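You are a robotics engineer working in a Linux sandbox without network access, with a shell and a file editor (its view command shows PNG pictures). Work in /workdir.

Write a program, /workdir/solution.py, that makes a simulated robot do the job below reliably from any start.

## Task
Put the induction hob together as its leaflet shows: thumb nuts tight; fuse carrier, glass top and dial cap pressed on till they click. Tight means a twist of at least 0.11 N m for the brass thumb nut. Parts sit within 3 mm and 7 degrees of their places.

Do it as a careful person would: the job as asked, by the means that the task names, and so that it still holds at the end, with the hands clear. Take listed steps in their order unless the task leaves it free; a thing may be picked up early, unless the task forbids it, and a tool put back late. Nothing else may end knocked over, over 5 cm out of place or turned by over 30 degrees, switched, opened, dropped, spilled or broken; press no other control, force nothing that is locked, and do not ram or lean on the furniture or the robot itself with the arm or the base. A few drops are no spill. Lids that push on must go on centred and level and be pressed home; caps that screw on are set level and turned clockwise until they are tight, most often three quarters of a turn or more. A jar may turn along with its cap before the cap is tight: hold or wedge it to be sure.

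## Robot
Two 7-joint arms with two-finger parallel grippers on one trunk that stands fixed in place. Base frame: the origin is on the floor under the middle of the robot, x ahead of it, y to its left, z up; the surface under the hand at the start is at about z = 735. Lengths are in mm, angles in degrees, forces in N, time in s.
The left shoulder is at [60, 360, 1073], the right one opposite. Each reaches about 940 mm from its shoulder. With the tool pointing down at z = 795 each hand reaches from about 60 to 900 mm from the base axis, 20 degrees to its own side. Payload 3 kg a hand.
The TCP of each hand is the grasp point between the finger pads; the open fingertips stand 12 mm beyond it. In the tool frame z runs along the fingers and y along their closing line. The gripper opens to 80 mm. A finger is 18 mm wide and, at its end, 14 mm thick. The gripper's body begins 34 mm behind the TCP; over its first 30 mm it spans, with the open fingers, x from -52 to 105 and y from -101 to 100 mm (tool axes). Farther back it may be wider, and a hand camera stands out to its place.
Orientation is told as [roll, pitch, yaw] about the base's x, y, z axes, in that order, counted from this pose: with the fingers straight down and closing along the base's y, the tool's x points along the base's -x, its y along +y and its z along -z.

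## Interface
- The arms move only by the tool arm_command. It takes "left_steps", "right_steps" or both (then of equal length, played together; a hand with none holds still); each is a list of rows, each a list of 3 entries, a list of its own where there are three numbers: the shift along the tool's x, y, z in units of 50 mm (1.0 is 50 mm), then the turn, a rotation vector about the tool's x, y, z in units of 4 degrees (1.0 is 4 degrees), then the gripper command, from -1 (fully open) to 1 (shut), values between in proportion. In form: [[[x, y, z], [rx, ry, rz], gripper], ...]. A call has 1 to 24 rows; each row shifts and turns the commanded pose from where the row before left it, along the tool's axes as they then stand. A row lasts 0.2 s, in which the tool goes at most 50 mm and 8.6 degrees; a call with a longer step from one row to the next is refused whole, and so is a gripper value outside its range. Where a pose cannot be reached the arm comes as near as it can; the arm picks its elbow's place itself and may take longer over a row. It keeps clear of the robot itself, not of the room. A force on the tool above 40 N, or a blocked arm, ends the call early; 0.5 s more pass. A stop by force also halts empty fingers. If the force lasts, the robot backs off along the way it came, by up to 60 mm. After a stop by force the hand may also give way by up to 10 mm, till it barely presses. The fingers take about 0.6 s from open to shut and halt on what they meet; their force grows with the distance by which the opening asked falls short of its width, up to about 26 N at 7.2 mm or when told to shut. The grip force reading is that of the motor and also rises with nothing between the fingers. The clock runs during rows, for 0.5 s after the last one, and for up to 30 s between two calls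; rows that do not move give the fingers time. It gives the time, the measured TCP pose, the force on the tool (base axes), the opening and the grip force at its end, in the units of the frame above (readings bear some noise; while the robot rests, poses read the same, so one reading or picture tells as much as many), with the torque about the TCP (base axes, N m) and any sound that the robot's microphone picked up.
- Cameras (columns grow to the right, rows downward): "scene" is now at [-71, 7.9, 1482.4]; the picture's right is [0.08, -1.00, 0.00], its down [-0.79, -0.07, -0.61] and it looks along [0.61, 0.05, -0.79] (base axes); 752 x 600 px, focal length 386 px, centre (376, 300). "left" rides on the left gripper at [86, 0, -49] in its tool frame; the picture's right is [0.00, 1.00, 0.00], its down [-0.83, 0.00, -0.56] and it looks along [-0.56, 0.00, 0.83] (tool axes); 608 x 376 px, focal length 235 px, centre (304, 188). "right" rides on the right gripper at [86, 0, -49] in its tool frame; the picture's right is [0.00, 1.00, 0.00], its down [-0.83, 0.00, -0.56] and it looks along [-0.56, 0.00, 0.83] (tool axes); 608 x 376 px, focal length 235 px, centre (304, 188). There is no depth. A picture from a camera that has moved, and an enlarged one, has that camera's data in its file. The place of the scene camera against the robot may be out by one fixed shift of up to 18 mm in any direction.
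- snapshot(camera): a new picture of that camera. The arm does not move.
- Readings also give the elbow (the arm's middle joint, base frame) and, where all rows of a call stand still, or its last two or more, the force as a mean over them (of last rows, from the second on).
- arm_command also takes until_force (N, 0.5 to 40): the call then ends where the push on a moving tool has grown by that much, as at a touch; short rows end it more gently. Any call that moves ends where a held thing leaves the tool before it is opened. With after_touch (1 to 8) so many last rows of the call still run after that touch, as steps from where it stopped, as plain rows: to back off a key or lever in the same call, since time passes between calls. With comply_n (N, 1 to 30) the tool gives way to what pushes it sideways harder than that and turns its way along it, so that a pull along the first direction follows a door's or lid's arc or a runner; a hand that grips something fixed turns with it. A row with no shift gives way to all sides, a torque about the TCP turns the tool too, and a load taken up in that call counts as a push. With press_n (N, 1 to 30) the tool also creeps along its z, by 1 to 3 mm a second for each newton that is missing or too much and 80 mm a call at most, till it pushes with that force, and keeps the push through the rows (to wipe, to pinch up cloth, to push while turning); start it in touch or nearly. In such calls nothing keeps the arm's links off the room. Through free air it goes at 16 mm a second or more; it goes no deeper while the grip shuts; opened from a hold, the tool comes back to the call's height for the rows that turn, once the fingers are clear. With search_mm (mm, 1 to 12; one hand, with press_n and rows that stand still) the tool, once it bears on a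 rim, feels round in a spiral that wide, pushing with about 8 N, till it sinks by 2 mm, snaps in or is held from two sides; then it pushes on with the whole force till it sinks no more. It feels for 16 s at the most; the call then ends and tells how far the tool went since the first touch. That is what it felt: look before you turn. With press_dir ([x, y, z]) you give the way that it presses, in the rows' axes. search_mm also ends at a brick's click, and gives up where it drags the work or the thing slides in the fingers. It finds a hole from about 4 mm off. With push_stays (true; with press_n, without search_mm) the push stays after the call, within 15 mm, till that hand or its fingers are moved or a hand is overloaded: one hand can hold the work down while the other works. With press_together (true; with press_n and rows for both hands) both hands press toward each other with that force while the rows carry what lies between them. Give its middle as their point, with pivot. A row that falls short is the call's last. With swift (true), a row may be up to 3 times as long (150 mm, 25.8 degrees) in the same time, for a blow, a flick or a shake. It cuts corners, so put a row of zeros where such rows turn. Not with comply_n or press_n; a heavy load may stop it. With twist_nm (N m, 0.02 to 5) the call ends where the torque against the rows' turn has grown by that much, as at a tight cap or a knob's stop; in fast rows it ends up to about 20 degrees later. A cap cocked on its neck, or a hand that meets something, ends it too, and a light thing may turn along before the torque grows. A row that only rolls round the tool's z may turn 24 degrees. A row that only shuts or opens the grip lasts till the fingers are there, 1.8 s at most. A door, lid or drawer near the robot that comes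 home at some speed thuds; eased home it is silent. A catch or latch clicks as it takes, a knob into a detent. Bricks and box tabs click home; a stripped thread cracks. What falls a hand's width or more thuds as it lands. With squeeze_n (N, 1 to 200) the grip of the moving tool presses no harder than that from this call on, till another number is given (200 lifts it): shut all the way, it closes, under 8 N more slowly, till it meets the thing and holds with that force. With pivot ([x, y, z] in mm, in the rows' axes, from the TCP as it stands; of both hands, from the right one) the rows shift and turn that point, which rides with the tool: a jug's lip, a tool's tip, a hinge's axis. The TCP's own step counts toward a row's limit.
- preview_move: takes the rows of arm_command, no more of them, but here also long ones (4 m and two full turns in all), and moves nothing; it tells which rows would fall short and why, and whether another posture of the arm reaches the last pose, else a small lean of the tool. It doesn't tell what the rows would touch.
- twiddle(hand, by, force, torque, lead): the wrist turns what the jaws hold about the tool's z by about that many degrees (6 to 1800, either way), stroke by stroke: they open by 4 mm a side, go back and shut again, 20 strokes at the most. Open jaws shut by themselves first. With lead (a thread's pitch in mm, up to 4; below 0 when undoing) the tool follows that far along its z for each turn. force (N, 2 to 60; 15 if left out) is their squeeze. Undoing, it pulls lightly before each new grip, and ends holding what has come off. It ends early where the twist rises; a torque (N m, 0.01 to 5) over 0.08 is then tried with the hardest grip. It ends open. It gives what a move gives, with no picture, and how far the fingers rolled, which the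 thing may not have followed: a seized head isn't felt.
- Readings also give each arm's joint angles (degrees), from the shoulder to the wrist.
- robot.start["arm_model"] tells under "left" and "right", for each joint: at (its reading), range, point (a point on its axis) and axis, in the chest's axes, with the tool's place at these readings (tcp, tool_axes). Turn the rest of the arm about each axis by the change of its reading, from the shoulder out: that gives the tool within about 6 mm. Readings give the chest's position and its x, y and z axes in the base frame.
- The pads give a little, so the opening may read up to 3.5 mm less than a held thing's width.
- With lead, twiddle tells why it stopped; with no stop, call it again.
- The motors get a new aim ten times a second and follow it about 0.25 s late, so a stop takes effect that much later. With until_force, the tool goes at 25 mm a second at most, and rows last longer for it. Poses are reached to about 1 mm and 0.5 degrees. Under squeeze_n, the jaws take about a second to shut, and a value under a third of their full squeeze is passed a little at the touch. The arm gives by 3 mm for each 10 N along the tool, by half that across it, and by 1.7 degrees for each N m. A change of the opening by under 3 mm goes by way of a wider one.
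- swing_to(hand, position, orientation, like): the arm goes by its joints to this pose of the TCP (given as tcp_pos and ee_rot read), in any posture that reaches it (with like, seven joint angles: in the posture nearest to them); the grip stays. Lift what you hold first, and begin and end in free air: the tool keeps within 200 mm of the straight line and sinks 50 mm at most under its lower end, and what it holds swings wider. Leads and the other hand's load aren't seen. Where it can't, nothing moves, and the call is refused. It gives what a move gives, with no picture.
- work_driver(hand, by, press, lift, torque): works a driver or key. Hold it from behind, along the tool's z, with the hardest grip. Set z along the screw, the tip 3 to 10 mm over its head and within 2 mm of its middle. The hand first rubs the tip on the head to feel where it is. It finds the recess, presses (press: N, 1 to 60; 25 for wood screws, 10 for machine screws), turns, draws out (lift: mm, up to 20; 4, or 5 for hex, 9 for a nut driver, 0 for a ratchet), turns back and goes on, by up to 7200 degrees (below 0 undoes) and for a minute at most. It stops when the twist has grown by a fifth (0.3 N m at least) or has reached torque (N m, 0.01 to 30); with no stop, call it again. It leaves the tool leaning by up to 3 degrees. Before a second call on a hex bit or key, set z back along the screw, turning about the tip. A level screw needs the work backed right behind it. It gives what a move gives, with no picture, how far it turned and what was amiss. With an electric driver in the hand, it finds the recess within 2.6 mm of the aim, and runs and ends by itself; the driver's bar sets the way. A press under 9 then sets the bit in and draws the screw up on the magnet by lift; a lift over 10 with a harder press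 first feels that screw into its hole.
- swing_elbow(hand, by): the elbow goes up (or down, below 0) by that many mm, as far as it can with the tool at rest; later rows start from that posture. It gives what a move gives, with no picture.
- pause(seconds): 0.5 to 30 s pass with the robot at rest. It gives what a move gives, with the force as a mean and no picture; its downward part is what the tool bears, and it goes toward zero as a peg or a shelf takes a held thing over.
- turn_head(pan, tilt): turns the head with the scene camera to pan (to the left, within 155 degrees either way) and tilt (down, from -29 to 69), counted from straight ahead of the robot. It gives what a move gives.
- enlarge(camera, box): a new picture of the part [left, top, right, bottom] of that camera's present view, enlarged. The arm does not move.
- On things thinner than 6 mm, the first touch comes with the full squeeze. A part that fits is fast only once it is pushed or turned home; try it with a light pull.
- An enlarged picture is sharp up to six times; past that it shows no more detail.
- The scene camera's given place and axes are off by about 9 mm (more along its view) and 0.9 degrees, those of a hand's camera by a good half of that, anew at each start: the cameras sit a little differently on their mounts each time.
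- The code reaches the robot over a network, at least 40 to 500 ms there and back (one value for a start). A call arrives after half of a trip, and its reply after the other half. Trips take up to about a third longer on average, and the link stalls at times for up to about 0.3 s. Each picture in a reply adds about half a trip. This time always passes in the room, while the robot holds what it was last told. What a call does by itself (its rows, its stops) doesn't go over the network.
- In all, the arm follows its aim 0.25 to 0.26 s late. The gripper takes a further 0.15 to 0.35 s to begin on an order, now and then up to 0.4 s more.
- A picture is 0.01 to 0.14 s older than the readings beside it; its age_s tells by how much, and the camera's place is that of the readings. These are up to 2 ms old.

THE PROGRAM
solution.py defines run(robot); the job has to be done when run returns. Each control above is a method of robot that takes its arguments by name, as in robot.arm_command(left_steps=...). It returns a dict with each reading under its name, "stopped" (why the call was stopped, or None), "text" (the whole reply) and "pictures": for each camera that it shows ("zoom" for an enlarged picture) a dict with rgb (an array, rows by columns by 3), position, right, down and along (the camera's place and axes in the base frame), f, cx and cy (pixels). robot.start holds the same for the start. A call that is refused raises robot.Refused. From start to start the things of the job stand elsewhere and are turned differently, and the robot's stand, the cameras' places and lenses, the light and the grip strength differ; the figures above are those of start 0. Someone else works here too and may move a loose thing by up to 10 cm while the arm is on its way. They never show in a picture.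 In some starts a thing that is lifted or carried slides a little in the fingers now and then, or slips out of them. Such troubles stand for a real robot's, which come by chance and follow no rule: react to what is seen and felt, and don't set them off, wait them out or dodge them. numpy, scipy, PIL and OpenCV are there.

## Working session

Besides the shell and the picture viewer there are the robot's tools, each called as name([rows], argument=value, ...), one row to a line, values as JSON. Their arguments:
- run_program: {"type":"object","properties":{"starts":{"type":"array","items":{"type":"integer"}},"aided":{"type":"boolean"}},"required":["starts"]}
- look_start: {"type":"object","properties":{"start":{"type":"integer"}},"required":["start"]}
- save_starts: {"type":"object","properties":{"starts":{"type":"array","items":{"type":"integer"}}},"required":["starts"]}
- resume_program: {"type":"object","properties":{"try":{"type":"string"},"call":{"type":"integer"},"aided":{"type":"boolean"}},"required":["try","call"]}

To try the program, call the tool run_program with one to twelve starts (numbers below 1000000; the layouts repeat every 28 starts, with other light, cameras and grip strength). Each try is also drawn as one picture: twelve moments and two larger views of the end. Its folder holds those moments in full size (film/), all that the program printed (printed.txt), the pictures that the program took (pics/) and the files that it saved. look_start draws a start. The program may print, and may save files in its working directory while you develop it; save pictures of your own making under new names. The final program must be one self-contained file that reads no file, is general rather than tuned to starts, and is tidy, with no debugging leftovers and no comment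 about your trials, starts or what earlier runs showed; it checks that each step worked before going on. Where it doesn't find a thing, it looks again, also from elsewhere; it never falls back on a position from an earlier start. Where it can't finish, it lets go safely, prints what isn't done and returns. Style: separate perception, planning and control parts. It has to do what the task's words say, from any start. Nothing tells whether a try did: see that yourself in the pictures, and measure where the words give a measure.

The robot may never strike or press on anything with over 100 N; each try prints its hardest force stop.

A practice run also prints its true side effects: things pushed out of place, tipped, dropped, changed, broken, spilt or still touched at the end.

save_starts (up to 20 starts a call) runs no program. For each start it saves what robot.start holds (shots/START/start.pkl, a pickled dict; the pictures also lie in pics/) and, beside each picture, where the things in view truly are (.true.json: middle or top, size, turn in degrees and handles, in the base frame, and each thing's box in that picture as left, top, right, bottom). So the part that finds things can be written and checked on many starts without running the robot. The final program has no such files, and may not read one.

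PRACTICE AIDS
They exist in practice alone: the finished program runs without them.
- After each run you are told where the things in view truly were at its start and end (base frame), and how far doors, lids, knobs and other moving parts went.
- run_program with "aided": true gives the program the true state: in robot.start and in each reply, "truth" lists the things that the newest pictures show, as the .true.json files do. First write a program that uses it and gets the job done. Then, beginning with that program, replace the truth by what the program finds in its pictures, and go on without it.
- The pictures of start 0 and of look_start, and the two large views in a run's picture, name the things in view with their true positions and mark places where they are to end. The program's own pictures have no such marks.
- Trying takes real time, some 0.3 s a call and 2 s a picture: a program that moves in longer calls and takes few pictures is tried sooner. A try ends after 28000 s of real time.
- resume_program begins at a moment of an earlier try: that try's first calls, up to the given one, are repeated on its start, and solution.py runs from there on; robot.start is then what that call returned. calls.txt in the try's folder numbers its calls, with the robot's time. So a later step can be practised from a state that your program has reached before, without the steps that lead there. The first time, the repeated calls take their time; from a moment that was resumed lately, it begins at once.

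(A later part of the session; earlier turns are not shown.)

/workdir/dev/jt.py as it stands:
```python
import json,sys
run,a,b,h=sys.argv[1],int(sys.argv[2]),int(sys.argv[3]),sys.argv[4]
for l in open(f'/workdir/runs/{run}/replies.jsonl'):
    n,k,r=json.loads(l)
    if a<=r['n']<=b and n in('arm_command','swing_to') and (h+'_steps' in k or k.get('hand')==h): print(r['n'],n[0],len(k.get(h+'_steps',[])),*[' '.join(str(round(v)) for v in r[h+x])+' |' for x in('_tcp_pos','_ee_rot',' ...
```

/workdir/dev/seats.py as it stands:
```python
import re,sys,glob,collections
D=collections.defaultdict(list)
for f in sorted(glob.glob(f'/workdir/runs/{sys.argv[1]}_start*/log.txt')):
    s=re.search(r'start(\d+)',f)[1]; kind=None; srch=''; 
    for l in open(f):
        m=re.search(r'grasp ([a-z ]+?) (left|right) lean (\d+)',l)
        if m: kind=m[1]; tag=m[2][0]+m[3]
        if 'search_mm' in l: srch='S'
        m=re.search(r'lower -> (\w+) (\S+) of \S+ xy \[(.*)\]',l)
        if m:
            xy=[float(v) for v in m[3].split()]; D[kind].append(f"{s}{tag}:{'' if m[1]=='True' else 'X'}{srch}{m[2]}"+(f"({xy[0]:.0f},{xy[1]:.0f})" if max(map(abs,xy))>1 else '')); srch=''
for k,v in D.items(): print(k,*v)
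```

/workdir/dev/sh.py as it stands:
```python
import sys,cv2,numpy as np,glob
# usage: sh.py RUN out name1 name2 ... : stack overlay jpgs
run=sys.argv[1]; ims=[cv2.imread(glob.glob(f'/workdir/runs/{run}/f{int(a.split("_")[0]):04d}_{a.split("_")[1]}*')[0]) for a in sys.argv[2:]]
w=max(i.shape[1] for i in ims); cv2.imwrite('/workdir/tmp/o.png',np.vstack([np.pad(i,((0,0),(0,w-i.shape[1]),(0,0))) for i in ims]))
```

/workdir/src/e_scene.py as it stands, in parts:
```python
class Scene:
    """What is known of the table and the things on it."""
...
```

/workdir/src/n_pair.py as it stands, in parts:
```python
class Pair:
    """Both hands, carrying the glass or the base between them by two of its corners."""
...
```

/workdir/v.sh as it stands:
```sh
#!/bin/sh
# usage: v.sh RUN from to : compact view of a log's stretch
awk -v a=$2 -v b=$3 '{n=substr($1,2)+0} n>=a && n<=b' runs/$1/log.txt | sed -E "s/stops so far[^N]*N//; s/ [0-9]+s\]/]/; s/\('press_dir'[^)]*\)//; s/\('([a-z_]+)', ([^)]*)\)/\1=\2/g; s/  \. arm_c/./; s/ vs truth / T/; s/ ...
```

View /workdir/tmp/o.png

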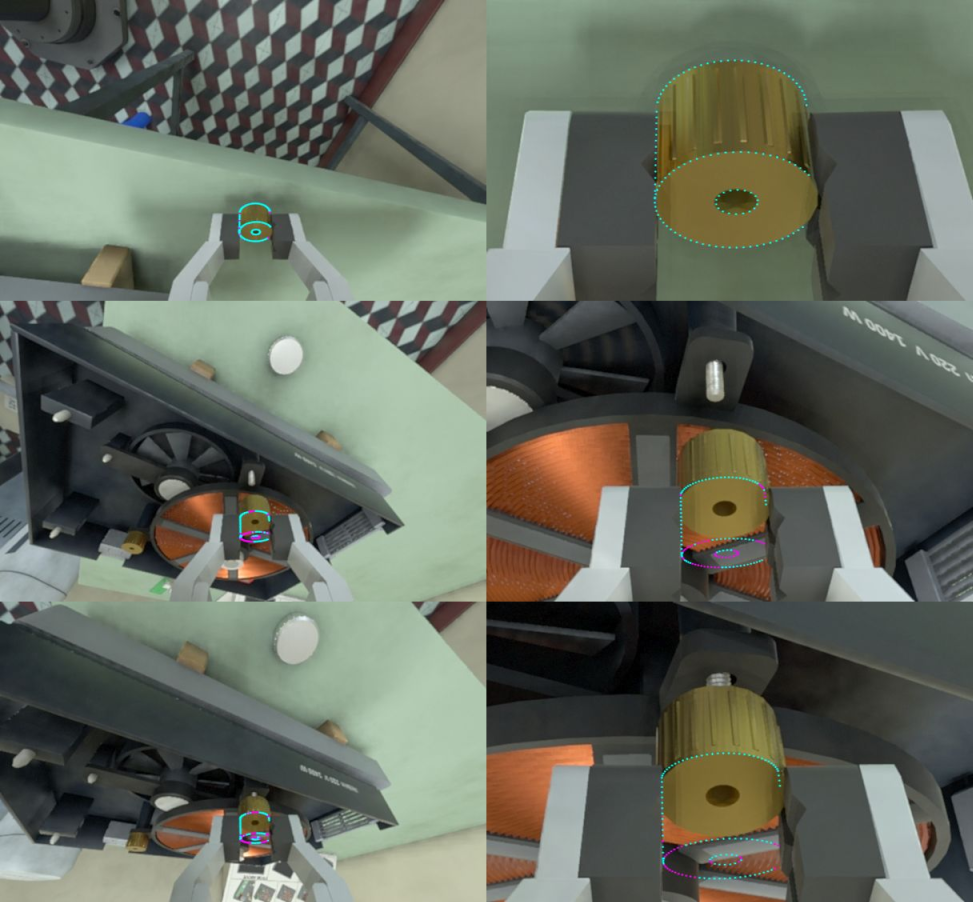

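```bash
cd /workdir && grep -h "held sensor" runs/023_start{0,10,2}/log.txt | cut -c1-100; python3 dev/sh.py 023_start0 649_senso 654_senso 659_senso && python3 -c "
import cv2; i=cv2.imread('/workdir/tmp/o.png'); cv2.imwrite('/workdir/tmp/o.png',cv2.resize(i[:752],None,fx=.9,fy=.9,interpolation=cv2.INTER_AREA))"
```

```text
[210 379s]   held sensor 0.84/0.89 d -1.3 -1.1 -1.2 -1.6 2.6 -0.0 w 20.7
[215 389s]   held sensor 0.91 d 0.2 0.2 -0.1 0.5 -0.9 -0.0 w 20.6
[649 1040s]   held sensor 0.67/0.77 d 0.1 -3.9 -1.6 -2.0 0.4 -0.0 w 20.6
[654 1049s]   held sensor 0.85/0.85 d 0.2 0.2 0.2 -0.5 -0.1 0.0 w 20.6
[659 1053s]   held sensor 0.87/0.82 d 0.0 -0.0 -0.0 -0.2 -0.0 0.0 w 20.6
[582 884s]   held sensor 0.68/0.77 d 1.4 -3.5 -1.8 -2.6 -1.9 0.1 w 20.9
[586 890s]   held sensor 0.82/0.83 d -0.2 0.1 0.1 -0.2 -0.1 0.0 w 20.9
[591 894s]   held sensor 0.87/0.86 d 0.0 0.0 -0.0 -0.2 -0.1 0.0 w 20.9
[731 1239s]   held sensor 0.91 d -0.2 -0.8 -1.1 0.8 0.1 -0.0 w 20.8
[736 1249s]   held sensor 0.75/0.82 d 0.0 -3.2 -2.2 -3.6 -0.5 0.0 w 20.7
[741 1253s]   held sensor 0.83/0.83 d 0.1 0.1 0.1 0.1 0.1 0.0 w 20.4
```

View /workdir/tmp/o.png

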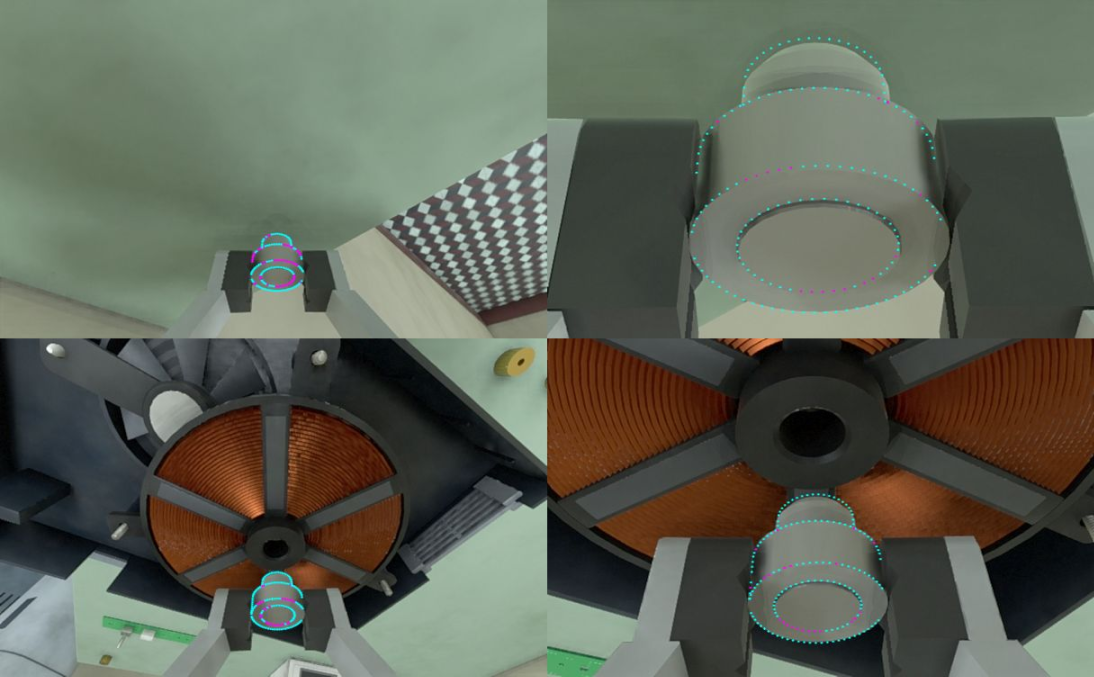

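```bash
cd /workdir && cat dev/dims.py | head -40; cat dev/ed.py; cat dev/core.py | head -30; sed -n 1,30p src/a_geometry.py; grep -n "^def \|^[A-Z_]* =" src/a_geometry.py | cut -c1-110 | tr '\n' ';'; sed -n 146,176p src/b_shapes.py
```

```text
from core import *
def dimfit(body,pics,others=(),reaches=(2,1.2,.7,.4,.35),prior=2.0,verbose=True,pose=True,skip=()):
    """free all solids' dims"""
    S=body.shape.solids; step=body.shape.step
    tot=np.zeros((len(S),7))
    for reach in reaches:
        if pose: fit({body:LYING},pics,others,reaches=(reach,))
        ms=[EdgeMatch(body,p,others,1.5*reach) for p in pics]; info=np.zeros((len(S),7))
        for i,s in enumerate(S):
            if i in skip: continue
            J=[];R=[];W=[]
            for m in ms:
                k=m.owner==i
                if not k.any(): continue
                miss,lik=m.misses(reach); g=(m.jacobians()[0][:,:3]@body.pose[:3,:3]@s.pose[:3,:3])[k]
                l=(m.local[k]-s.pose[:3,3])@s.pose[:3,:3]; t=np.clip(l/np.maximum(s.half,1e-6),-1,1)
                j=np.zeros((k.sum(),7))
                for a in range(3): j[:,2*a]=g[:,a]*(1-t[:,a])/2; j[:,2*a+1]=g[:,a]*(1+t[:,a])/2
                if s.round: j[:,0]=g[:,0]; j[:,1]=g[:,1]; j[:,2]=(g[:,:2]*unit(l[:,:2])).sum(1); j[:,3]=0
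                if s.flat: j[:,4]=g[:,2]; j[:,5]=0
                J.append(j);R.append(miss[k]);W.append((lik*m.weight)[k]/.3**2)
            if not J: continue
            J=np.vstack(J);R=np.concatenate(R);W=np.concatenate(W); H=J.T@(J*W[:,None])+np.eye(7)/prior**2*4
            d=np.linalg.solve(H,J.T@(W*R)-tot[i]/prior**2*4); tot[i]+=d; info[i]=np.sqrt(np.diag(np.linalg.inv(H)))
            if s.flat: d[5]=d[4]
            c=np.array([d[0]+d[1],d[2]+d[3],d[4]+d[5]])/2; h=np.array([d[1]-d[0],d[3]-d[2],d[5]-d[4]])/2
            if s.round: c[:2]=d[:2]; h[:2]=d[2]
            s.pose=s.pose@pose_of(c); s.half=np.maximum(s.half+h,0 if s.flat else .2)
            if s.flat: s.half[2]=0
        if reach!=reaches[-1]:
            sh=body.shape; keep=sh.gap
        body.shape=Reshape(body.shape,S)
    if verbose:
        for i,s in enumerate(S):
            c=s.pose[:3,:3].T@s.pose[:3,3]; h=s.half
            v=[c[0],c[1],h[0],None,c[2]-h[2],c[2]+h[2]] if s.round else [c[0]-h[0],c[0]+h[0],c[1]-h[1],c[1]+h[1],c[2]-h[2],c[2]+h[2]]
            if s.flat: v[5]=None
            print(f"{i}{'o' if s.round else 'b'}",' '.join(('%.1f'%a if info[i,j]<.3 and info[i,j]>0 else '?') for j,a in enumerate(v) if a is not None),end=' | ')
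        print()
import copy
import re
def sub(f,a,b,n=1):
    p='/workdir/src/'+f.replace('.py','')+'.py' if '/' not in f else '/workdir/'+f
    s=open(p).read(); assert s.count(a)>=1,(f,a); open(p,'w').write(s.replace(a,b) if n==0 else s.replace(a,b,n))
def put(f,name,new):
    """replace def/class `name` (with its decorators; 'Class.method' for methods) by new text"""
    import ast
    p='/workdir/src/'+f.replace('.py','')+'.py'; s=open(p).read(); body=ast.parse(s).body
    for part in name.split('.'):
        node=next(x for x in body if getattr(x,'name',None)==part); body=node.body
    a=min([node.lineno]+[d.lineno for d in node.decorator_list])-1; L=s.split('\n'); b=node.end_lineno
    if not new:
        while b<len(L) and not L[b].strip(): b+=1
    open(p,'w').write('\n'.join(L[:a]+(new.strip('\n').split('\n') if new else [])+L[b:]))
import glob,json,os,sys,time,pickle
for _f in sorted(glob.glob('/workdir/src/*.py')): exec(compile(open(_f).read(),_f,'exec'))
np.set_printoptions(suppress=True,linewidth=170,precision=2)
NAMES={'hob base':'base','hob fan rotor':'rotor','hob fan bracket':'bracket','air guide':'guide','hob main board':'main board','hob heat sink':'sink','mains inlet':'inlet','vent grille':'grille','hob coil':'coil','green key board':'key board','display module':'display','red fuse carrier':'fuse','brass thumb nut':'nut','hob glass top':'glass','hob dial cap':'cap','heat sensor':'sensor','hob parts rack':'rack','glass rest':'rest'}
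def loadpic(n,mounts,cam=None):
    p=json.load(open(n+'.json')); p['rgb']=cv2.imread(n+'.png')[...,::-1].copy()
    q=Picture(p,mounts[cam or p['cam']]); q.meta=p; q.name=n; return q
def gam(im,g=0.65): return ((im/255.)**g*255).astype('uint8')
def grid(ims,n):
    ims=list(ims)
    while len(ims)%n: ims.append(ims[0]*0)
    return np.vstack([np.hstack(ims[i:i+n]) for i in range(0,len(ims),n)])
def overlay(pic,bodies,size=480,rad=None,others=(),centre=None):
    b=bodies[0]; c=b.centre if centre is None else np.array(centre); rad=rad or b.shape.radius*1.08
    u=pic.project(c); r=rad*pic.focal/apply(inverse(pic.pose),c)[2]; s=size/2/r
    M=np.array([[s,0,size/2-s*u[0]],[0,s,size/2-s*u[1]]])
    im=gam(cv2.warpAffine(pic.rgb[...,::-1],M,(size,size),flags=cv2.INTER_CUBIC))
    for b in bodies:
        m=EdgeMatch(b,pic,list(others)+list(bodies),1.0); ok=m.misses(.7)[1]>.14
        for q,o in zip(m.pixels@M[:,:2].T+M[:,2],ok): cv2.circle(im,(int(q[0]*16),int(q[1]*16)),12,(255,255,0) if o else (255,0,255),-1,cv2.LINE_AA,4)
    return im
def show(pose): return np.r_[pose[:3,3],Rotation.from_matrix(pose[:3,:3]).as_euler('xyz',degrees=True)].round(2)
def loadsurvey(folder):
    d=json.load(open(folder+'/survey.json')); mounts={c:Mount() for c in ('left','right','scene')}; out=[]
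    for e in d['log']:
        S=np.array(e['stated']); m=np.array(e['middle'])+.5
        p=Picture(dict(rgb=cv2.imread(f"{folder}/{e['name']}.png")[...,::-1],position=S[:3,3],right=S[:3,0],down=S[:3,1],along=S[:3,2],f=e['f'],cx=m[0],cy=m[1]),mounts[e['cam']],[Body('hand',np.array(e['tool']),hand_shape(round(e['opening'])))] if e['tool'] else [])
        p.tag,p.cam,p.name=e['tag'],e['cam'],e['name']; out.append(p)
    return out,d['truth'],mounts
"""Assembles an induction hob with a two-armed robot.

The file has five parts: geometry, the shapes of the things, perception, planning and control.
The job itself, in the leaflet's order, comes last. Lengths are in mm and angles in degrees.
"""
import collections
import contextlib
import functools
import itertools
from dataclasses import dataclass, field, replace

import cv2
import numpy as np
from scipy import fft, ndimage
from scipy.spatial import ConvexHull
from scipy.spatial.transform import Rotation

# ======================================================================================
# Geometry. A pose is a 4 x 4 matrix.
# ======================================================================================

UP = np.array([0.0, 0.0, 1.0])
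TOOL_DOWN = np.diag([-1.0, 1.0, -1.0])


def pose_of(position=(0, 0, 0), rotation=None):
    pose = np.eye(4)
    pose[:3, 3] = position
    if rotation is not None:
        pose[:3, :3] = rotation
22:UP = np.array([0.0, 0.0, 1.0]);23:TOOL_DOWN = np.diag([-1.0, 1.0, -1.0]);26:def pose_of(position=(0, 0, 0), rotation=None):;34:def turn(axis, degrees):;42:def flat_pose(x, y, z, yaw=0.0):;46:def from_rotvec(radians):;50:def to_rotvec(rotation):;54:def inverse(pose):;58:def squared(pose):;64:def apply(pose, points):;68:def shifted(pose, shift):;72:def raised(pose, height):;76:def unit(vectors):;81:def heading(degrees):;85:def bearing(vector):;89:def yaw_of(pose):;93:def tilt_of(pose):;97:def wrap(degrees, period=360.0):;101:def distance(a, b):;105:def angle_between(a, b):;109:def blend(a, b, share):;114:def spaced(low, high, step):;            if other.flat and other is not solid:
                keep &= other.gap(points) > 0.3
        return points[keep], normals[keep], np.full(keep.sum(), solid.tone, dtype="U8")

    def outline(self, eye):
        """The edges as seen from the eye: points, tangents, weights and the solid of each."""
        sight = unit(eye - self.edge)
        facing_a, facing_b = (sight * self.first).sum(1), (sight * self.second).sum(1)
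        tangent = np.cross(self.first, self.second)
        rim = (facing_a > 0) != (facing_b > 0)
        middle = self.first + self.second
        across = unit(np.cross(tangent, sight))
        across *= np.sign((across * middle).sum(1, keepdims=True))
        inset = np.where(rim[:, None], across, unit(middle)) - middle
        points = self.edge + np.maximum(self.bevel, 0)[:, None] * inset
        weight = self.weight * np.where(rim | (self.bevel < 0), 1.0, 0.4)
        seen = (facing_a > 0.05) | ((facing_b > 0.05) & (self.bevel >= 0)) | (self.bevel < 0)
        rows = [(self.edge[seen], points[seen], tangent[seen], weight[seen], self.owner[seen])]
        for index, solid in enumerate(self.solids):
            away = (eye - solid.pose[:3, 3])[:2]
            if solid.round and not solid.flat and np.linalg.norm(away) > 1.5 * solid.half[0]:
                spread = np.degrees(np.arccos(solid.half[0] / np.linalg.norm(away)))
                flank = np.array([solid.pose[:3, 3] + heading(bearing(away) + side * spread) * solid.half[0] + z * UP
                                  for side in (1, -1) for z in spaced(-solid.half[2], solid.half[2], self.step)])
                share = min(1.0, 2 * np.linalg.norm(away) / np.linalg.norm(eye - solid.pose[:3, 3]))
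                rows.append((flank, flank, np.tile(UP, (len(flank), 1)), np.full(len(flank), share),
                             np.full(len(flank), index)))
        corner, *rest = map(np.concatenate, zip(*rows))
        seen = ~self.hides(corner, eye)
        return tuple(v[seen] for v in rest)
```

```bash
cd /workdir
sed -n '/^def guesses/,/^def recognise/p' src/e_find.py; grep -n "11\.7\|11\.5\|-6\.5" src/*.py | grep -v "c_models.py:[0-9]*:.*box(-16" | cut -c1-150
```

```text
def guesses(kind, evidences, known, floor, attitudes):
    """Scored bodies whose silhouettes suit the pictures; floor gives the height on which a thing lies at a point."""
    shape, spots, found = SHAPES[kind], [], []
    for evidence in evidences:
        for promise, spot in evidence.spots(shape, floor(None) + shape.centre[2]):
            spot = evidence.picture.on_plane(evidence.picture.project(spot), floor(spot) + shape.centre[2])
            round_it = spot + [0.7 * shape.radius * heading(angle) + shape.centre[2] * UP for angle in range(0, 360, 45)]
            spots.append((promise * evidence.clarity(round_it, known), evidence, spot - shape.centre[2] * UP))
    taken = []
    for promise, evidence, spot in sorted(spots, key=lambda item: -item[0]):
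        repeats = sum(np.linalg.norm(spot - other) < shape.radius for other in taken)
        if repeats > 1 or len(taken) > 1200 / max(shape.radius, 70) or promise < 0.02:
            continue
        taken.append(spot)
        tried = evidence.match([Body(kind, resting(kind, attitude, spot, yaw))
                                for attitude in attitudes for yaw in yaws(kind, attitude)], 0.9)
        best = max(score for score, _ in tried)
        found += [item for item in tried if item[0] > max(0.12, best - 0.1)]
    return found


def yaws(kind, attitude):
    period = SYMMETRY.get(kind, 360) if abs(attitude[2, 2]) > 0.99 else 360
    shape = SHAPES[kind]
    slender = np.divide(*np.sort((shape.high - shape.low)[:2]))
    return spaced(0, period, np.clip(min(600 / shape.radius, 36 * slender), 5.5, 20))


def distinct(scored, most):
    """The best of the scored bodies, without near repeats."""
    kept = []
    for _, body in sorted(scored, key=lambda item: -item[0]):
        if len(kept) < most and not any(alike(body, other, 0.4 * body.shape.radius, 25) for other in kept):
            kept.append(body)
    return kept


def alike(one, other, near, turned):
    if np.linalg.norm(one.centre - other.centre) > near or one.pose[:3, 2] @ other.pose[:3, 2] < 0.97:
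        return False
    period = SYMMETRY.get(one.kind, 360)
    return period == 0 or abs(wrap(yaw_of(inverse(one.pose) @ other.pose), period)) < turned


def merit(body, evidences, known):
    """Fits a guessed body to the pictures that show it best, and rates it from 0 to 1."""
    points = body.cloud[::len(body.shape.cloud) // 40]
    ranked = sorted(((evidence.clarity(points, known), k) for k, evidence in enumerate(evidences)), reverse=True)
    chosen = [evidences[k] for value, k in ranked[:2] if value >= 0.5 * ranked[0][0]]
    span = np.clip(body.shape.radius / 10, 3, 16)
    borne = fit({body: LYING}, [e.picture for e in chosen], known, np.geomspace(span, 1, 3 + int(span / 6)))[body].borne
    return max(0.0, np.mean([evidence.match([body], 0)[0][0] for evidence in chosen])) ** 0.5 * borne


def overlap(one, other):
    """The share of one body that lies in the other."""
    if np.linalg.norm(one.centre - other.centre) > one.shape.radius + other.shape.radius:
        return 0.0
    return float((other.shape.gap(apply(inverse(other.pose) @ one.pose, one.shape.skin[::3])) < 1.0).mean())


def recognise(wanted, evidences, known, floor, attitudes=attitudes, least=0.3):
src/c_models.py:14:              box(-146, -143, -90.2, -19.8, 7, 11.5, **wall),
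src/c_models.py:51:            rod(-38, -28, 4, 2, 13, "dark"), rod(-3.6, 19.6, 11.5, 2, 9.2, "copper", 4),
src/c_models.py:150:        slant = pose_of((0, inner + side * 10.5, -6.5), turn("x", side * 31))
src/c_models.py:151:        solids += [box(-9, 9, inner, inner + side * 14, -6.5, 11.7, "dark"),
src/c_parts.py:68:           Seat("grille", "base", pose_of((-144.5, -55, 11.5)), 32.5),
src/g_relief.py:96:    pads = sorted((np.array(list(itertools.product((-9, 9), (side * CRADLE_OPENING / 2,), (-6.5, 11.5)))) @ rotation.T
src/g_relief.py:116:        for depth, camera, lean, towards in itertools.product((20, 11.5), (0, 180), (0, 9, 18, 27), ways):
src/h_plan.py:29:PAD = np.array([(x, 0, z) for x in spaced(-9, 9, 1) for z in spaced(-6.5, 11.7, 1)])
src/h_plan.py:126:        tips = np.array(list(itertools.product((-9, 9), (-14, 14), (11.7,)))) @ rotation.T
```

```bash
cd /workdir; wc -l src/*.py dev/*.py; cat build.sh; cat dev/ed.py
```

```text
   118 src/a_geometry.py
   176 src/b_shapes.py
   183 src/c_models.py
   145 src/c_parts.py
   238 src/d_vision.py
   330 src/e_find.py
    96 src/e_scene.py
   109 src/f_reach.py
   141 src/g_relief.py
   342 src/h_plan.py
   195 src/k_hand.py
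   192 src/l_look.py
   259 src/m_handle.py
   127 src/n_pair.py
   216 src/z_job.py
    13 dev/bias.py
    11 dev/cal0.py
    11 dev/cal1.py
    14 dev/cal2.py
    23 dev/calx.py
    12 dev/chk.py
    29 dev/core.py
     7 dev/det0.py
    10 dev/det1.py
    26 dev/det2.py
     6 dev/det3.py
    17 dev/det4.py
    55 dev/dims.py
    14 dev/ed.py
    17 dev/hand.py
   100 dev/harness.py
    10 dev/iktest.py
     5 dev/jt.py
    68 dev/lib0.py
    16 dev/mont.py
    11 dev/prep.py
     9 dev/rd.py
     9 dev/reachstat.py
    39 dev/rp.py
    12 dev/seats.py
    39 dev/sfm.py
     4 dev/sh.py
    16 dev/shaft.py
    11 dev/stand.py
    54 dev/survey.py
    43 dev/sv.py
    27 dev/t1.py
    15 dev/t2.py
    35 dev/t3.py
    17 dev/t4.py
     6 dev/t5.py
    17 dev/t6.py
    10 dev/t7.py
    24 dev/tones.py
    28 dev/topview.py
    28 dev/tri.py
    12 dev/tw.py
  3797 total
#!/bin/sh
# usage: build.sh [extra files appended after the modules]
cd /workdir; cat src/*.py "$@" > solution.py; python3 -m py_compile solution.py && wc -l solution.py
import re
def sub(f,a,b,n=1):
    p='/workdir/src/'+f.replace('.py','')+'.py' if '/' not in f else '/workdir/'+f
    s=open(p).read(); assert s.count(a)>=1,(f,a); open(p,'w').write(s.replace(a,b) if n==0 else s.replace(a,b,n))
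def put(f,name,new):
    """replace def/class `name` (with its decorators; 'Class.method' for methods) by new text"""
    import ast
    p='/workdir/src/'+f.replace('.py','')+'.py'; s=open(p).read(); body=ast.parse(s).body
    for part in name.split('.'):
        node=next(x for x in body if getattr(x,'name',None)==part); body=node.body
    a=min([node.lineno]+[d.lineno for d in node.decorator_list])-1; L=s.split('\n'); b=node.end_lineno
    if not new:
        while b<len(L) and not L[b].strip(): b+=1
    open(p,'w').write('\n'.join(L[:a]+(new.strip('\n').split('\n') if new else [])+L[b:]))
```

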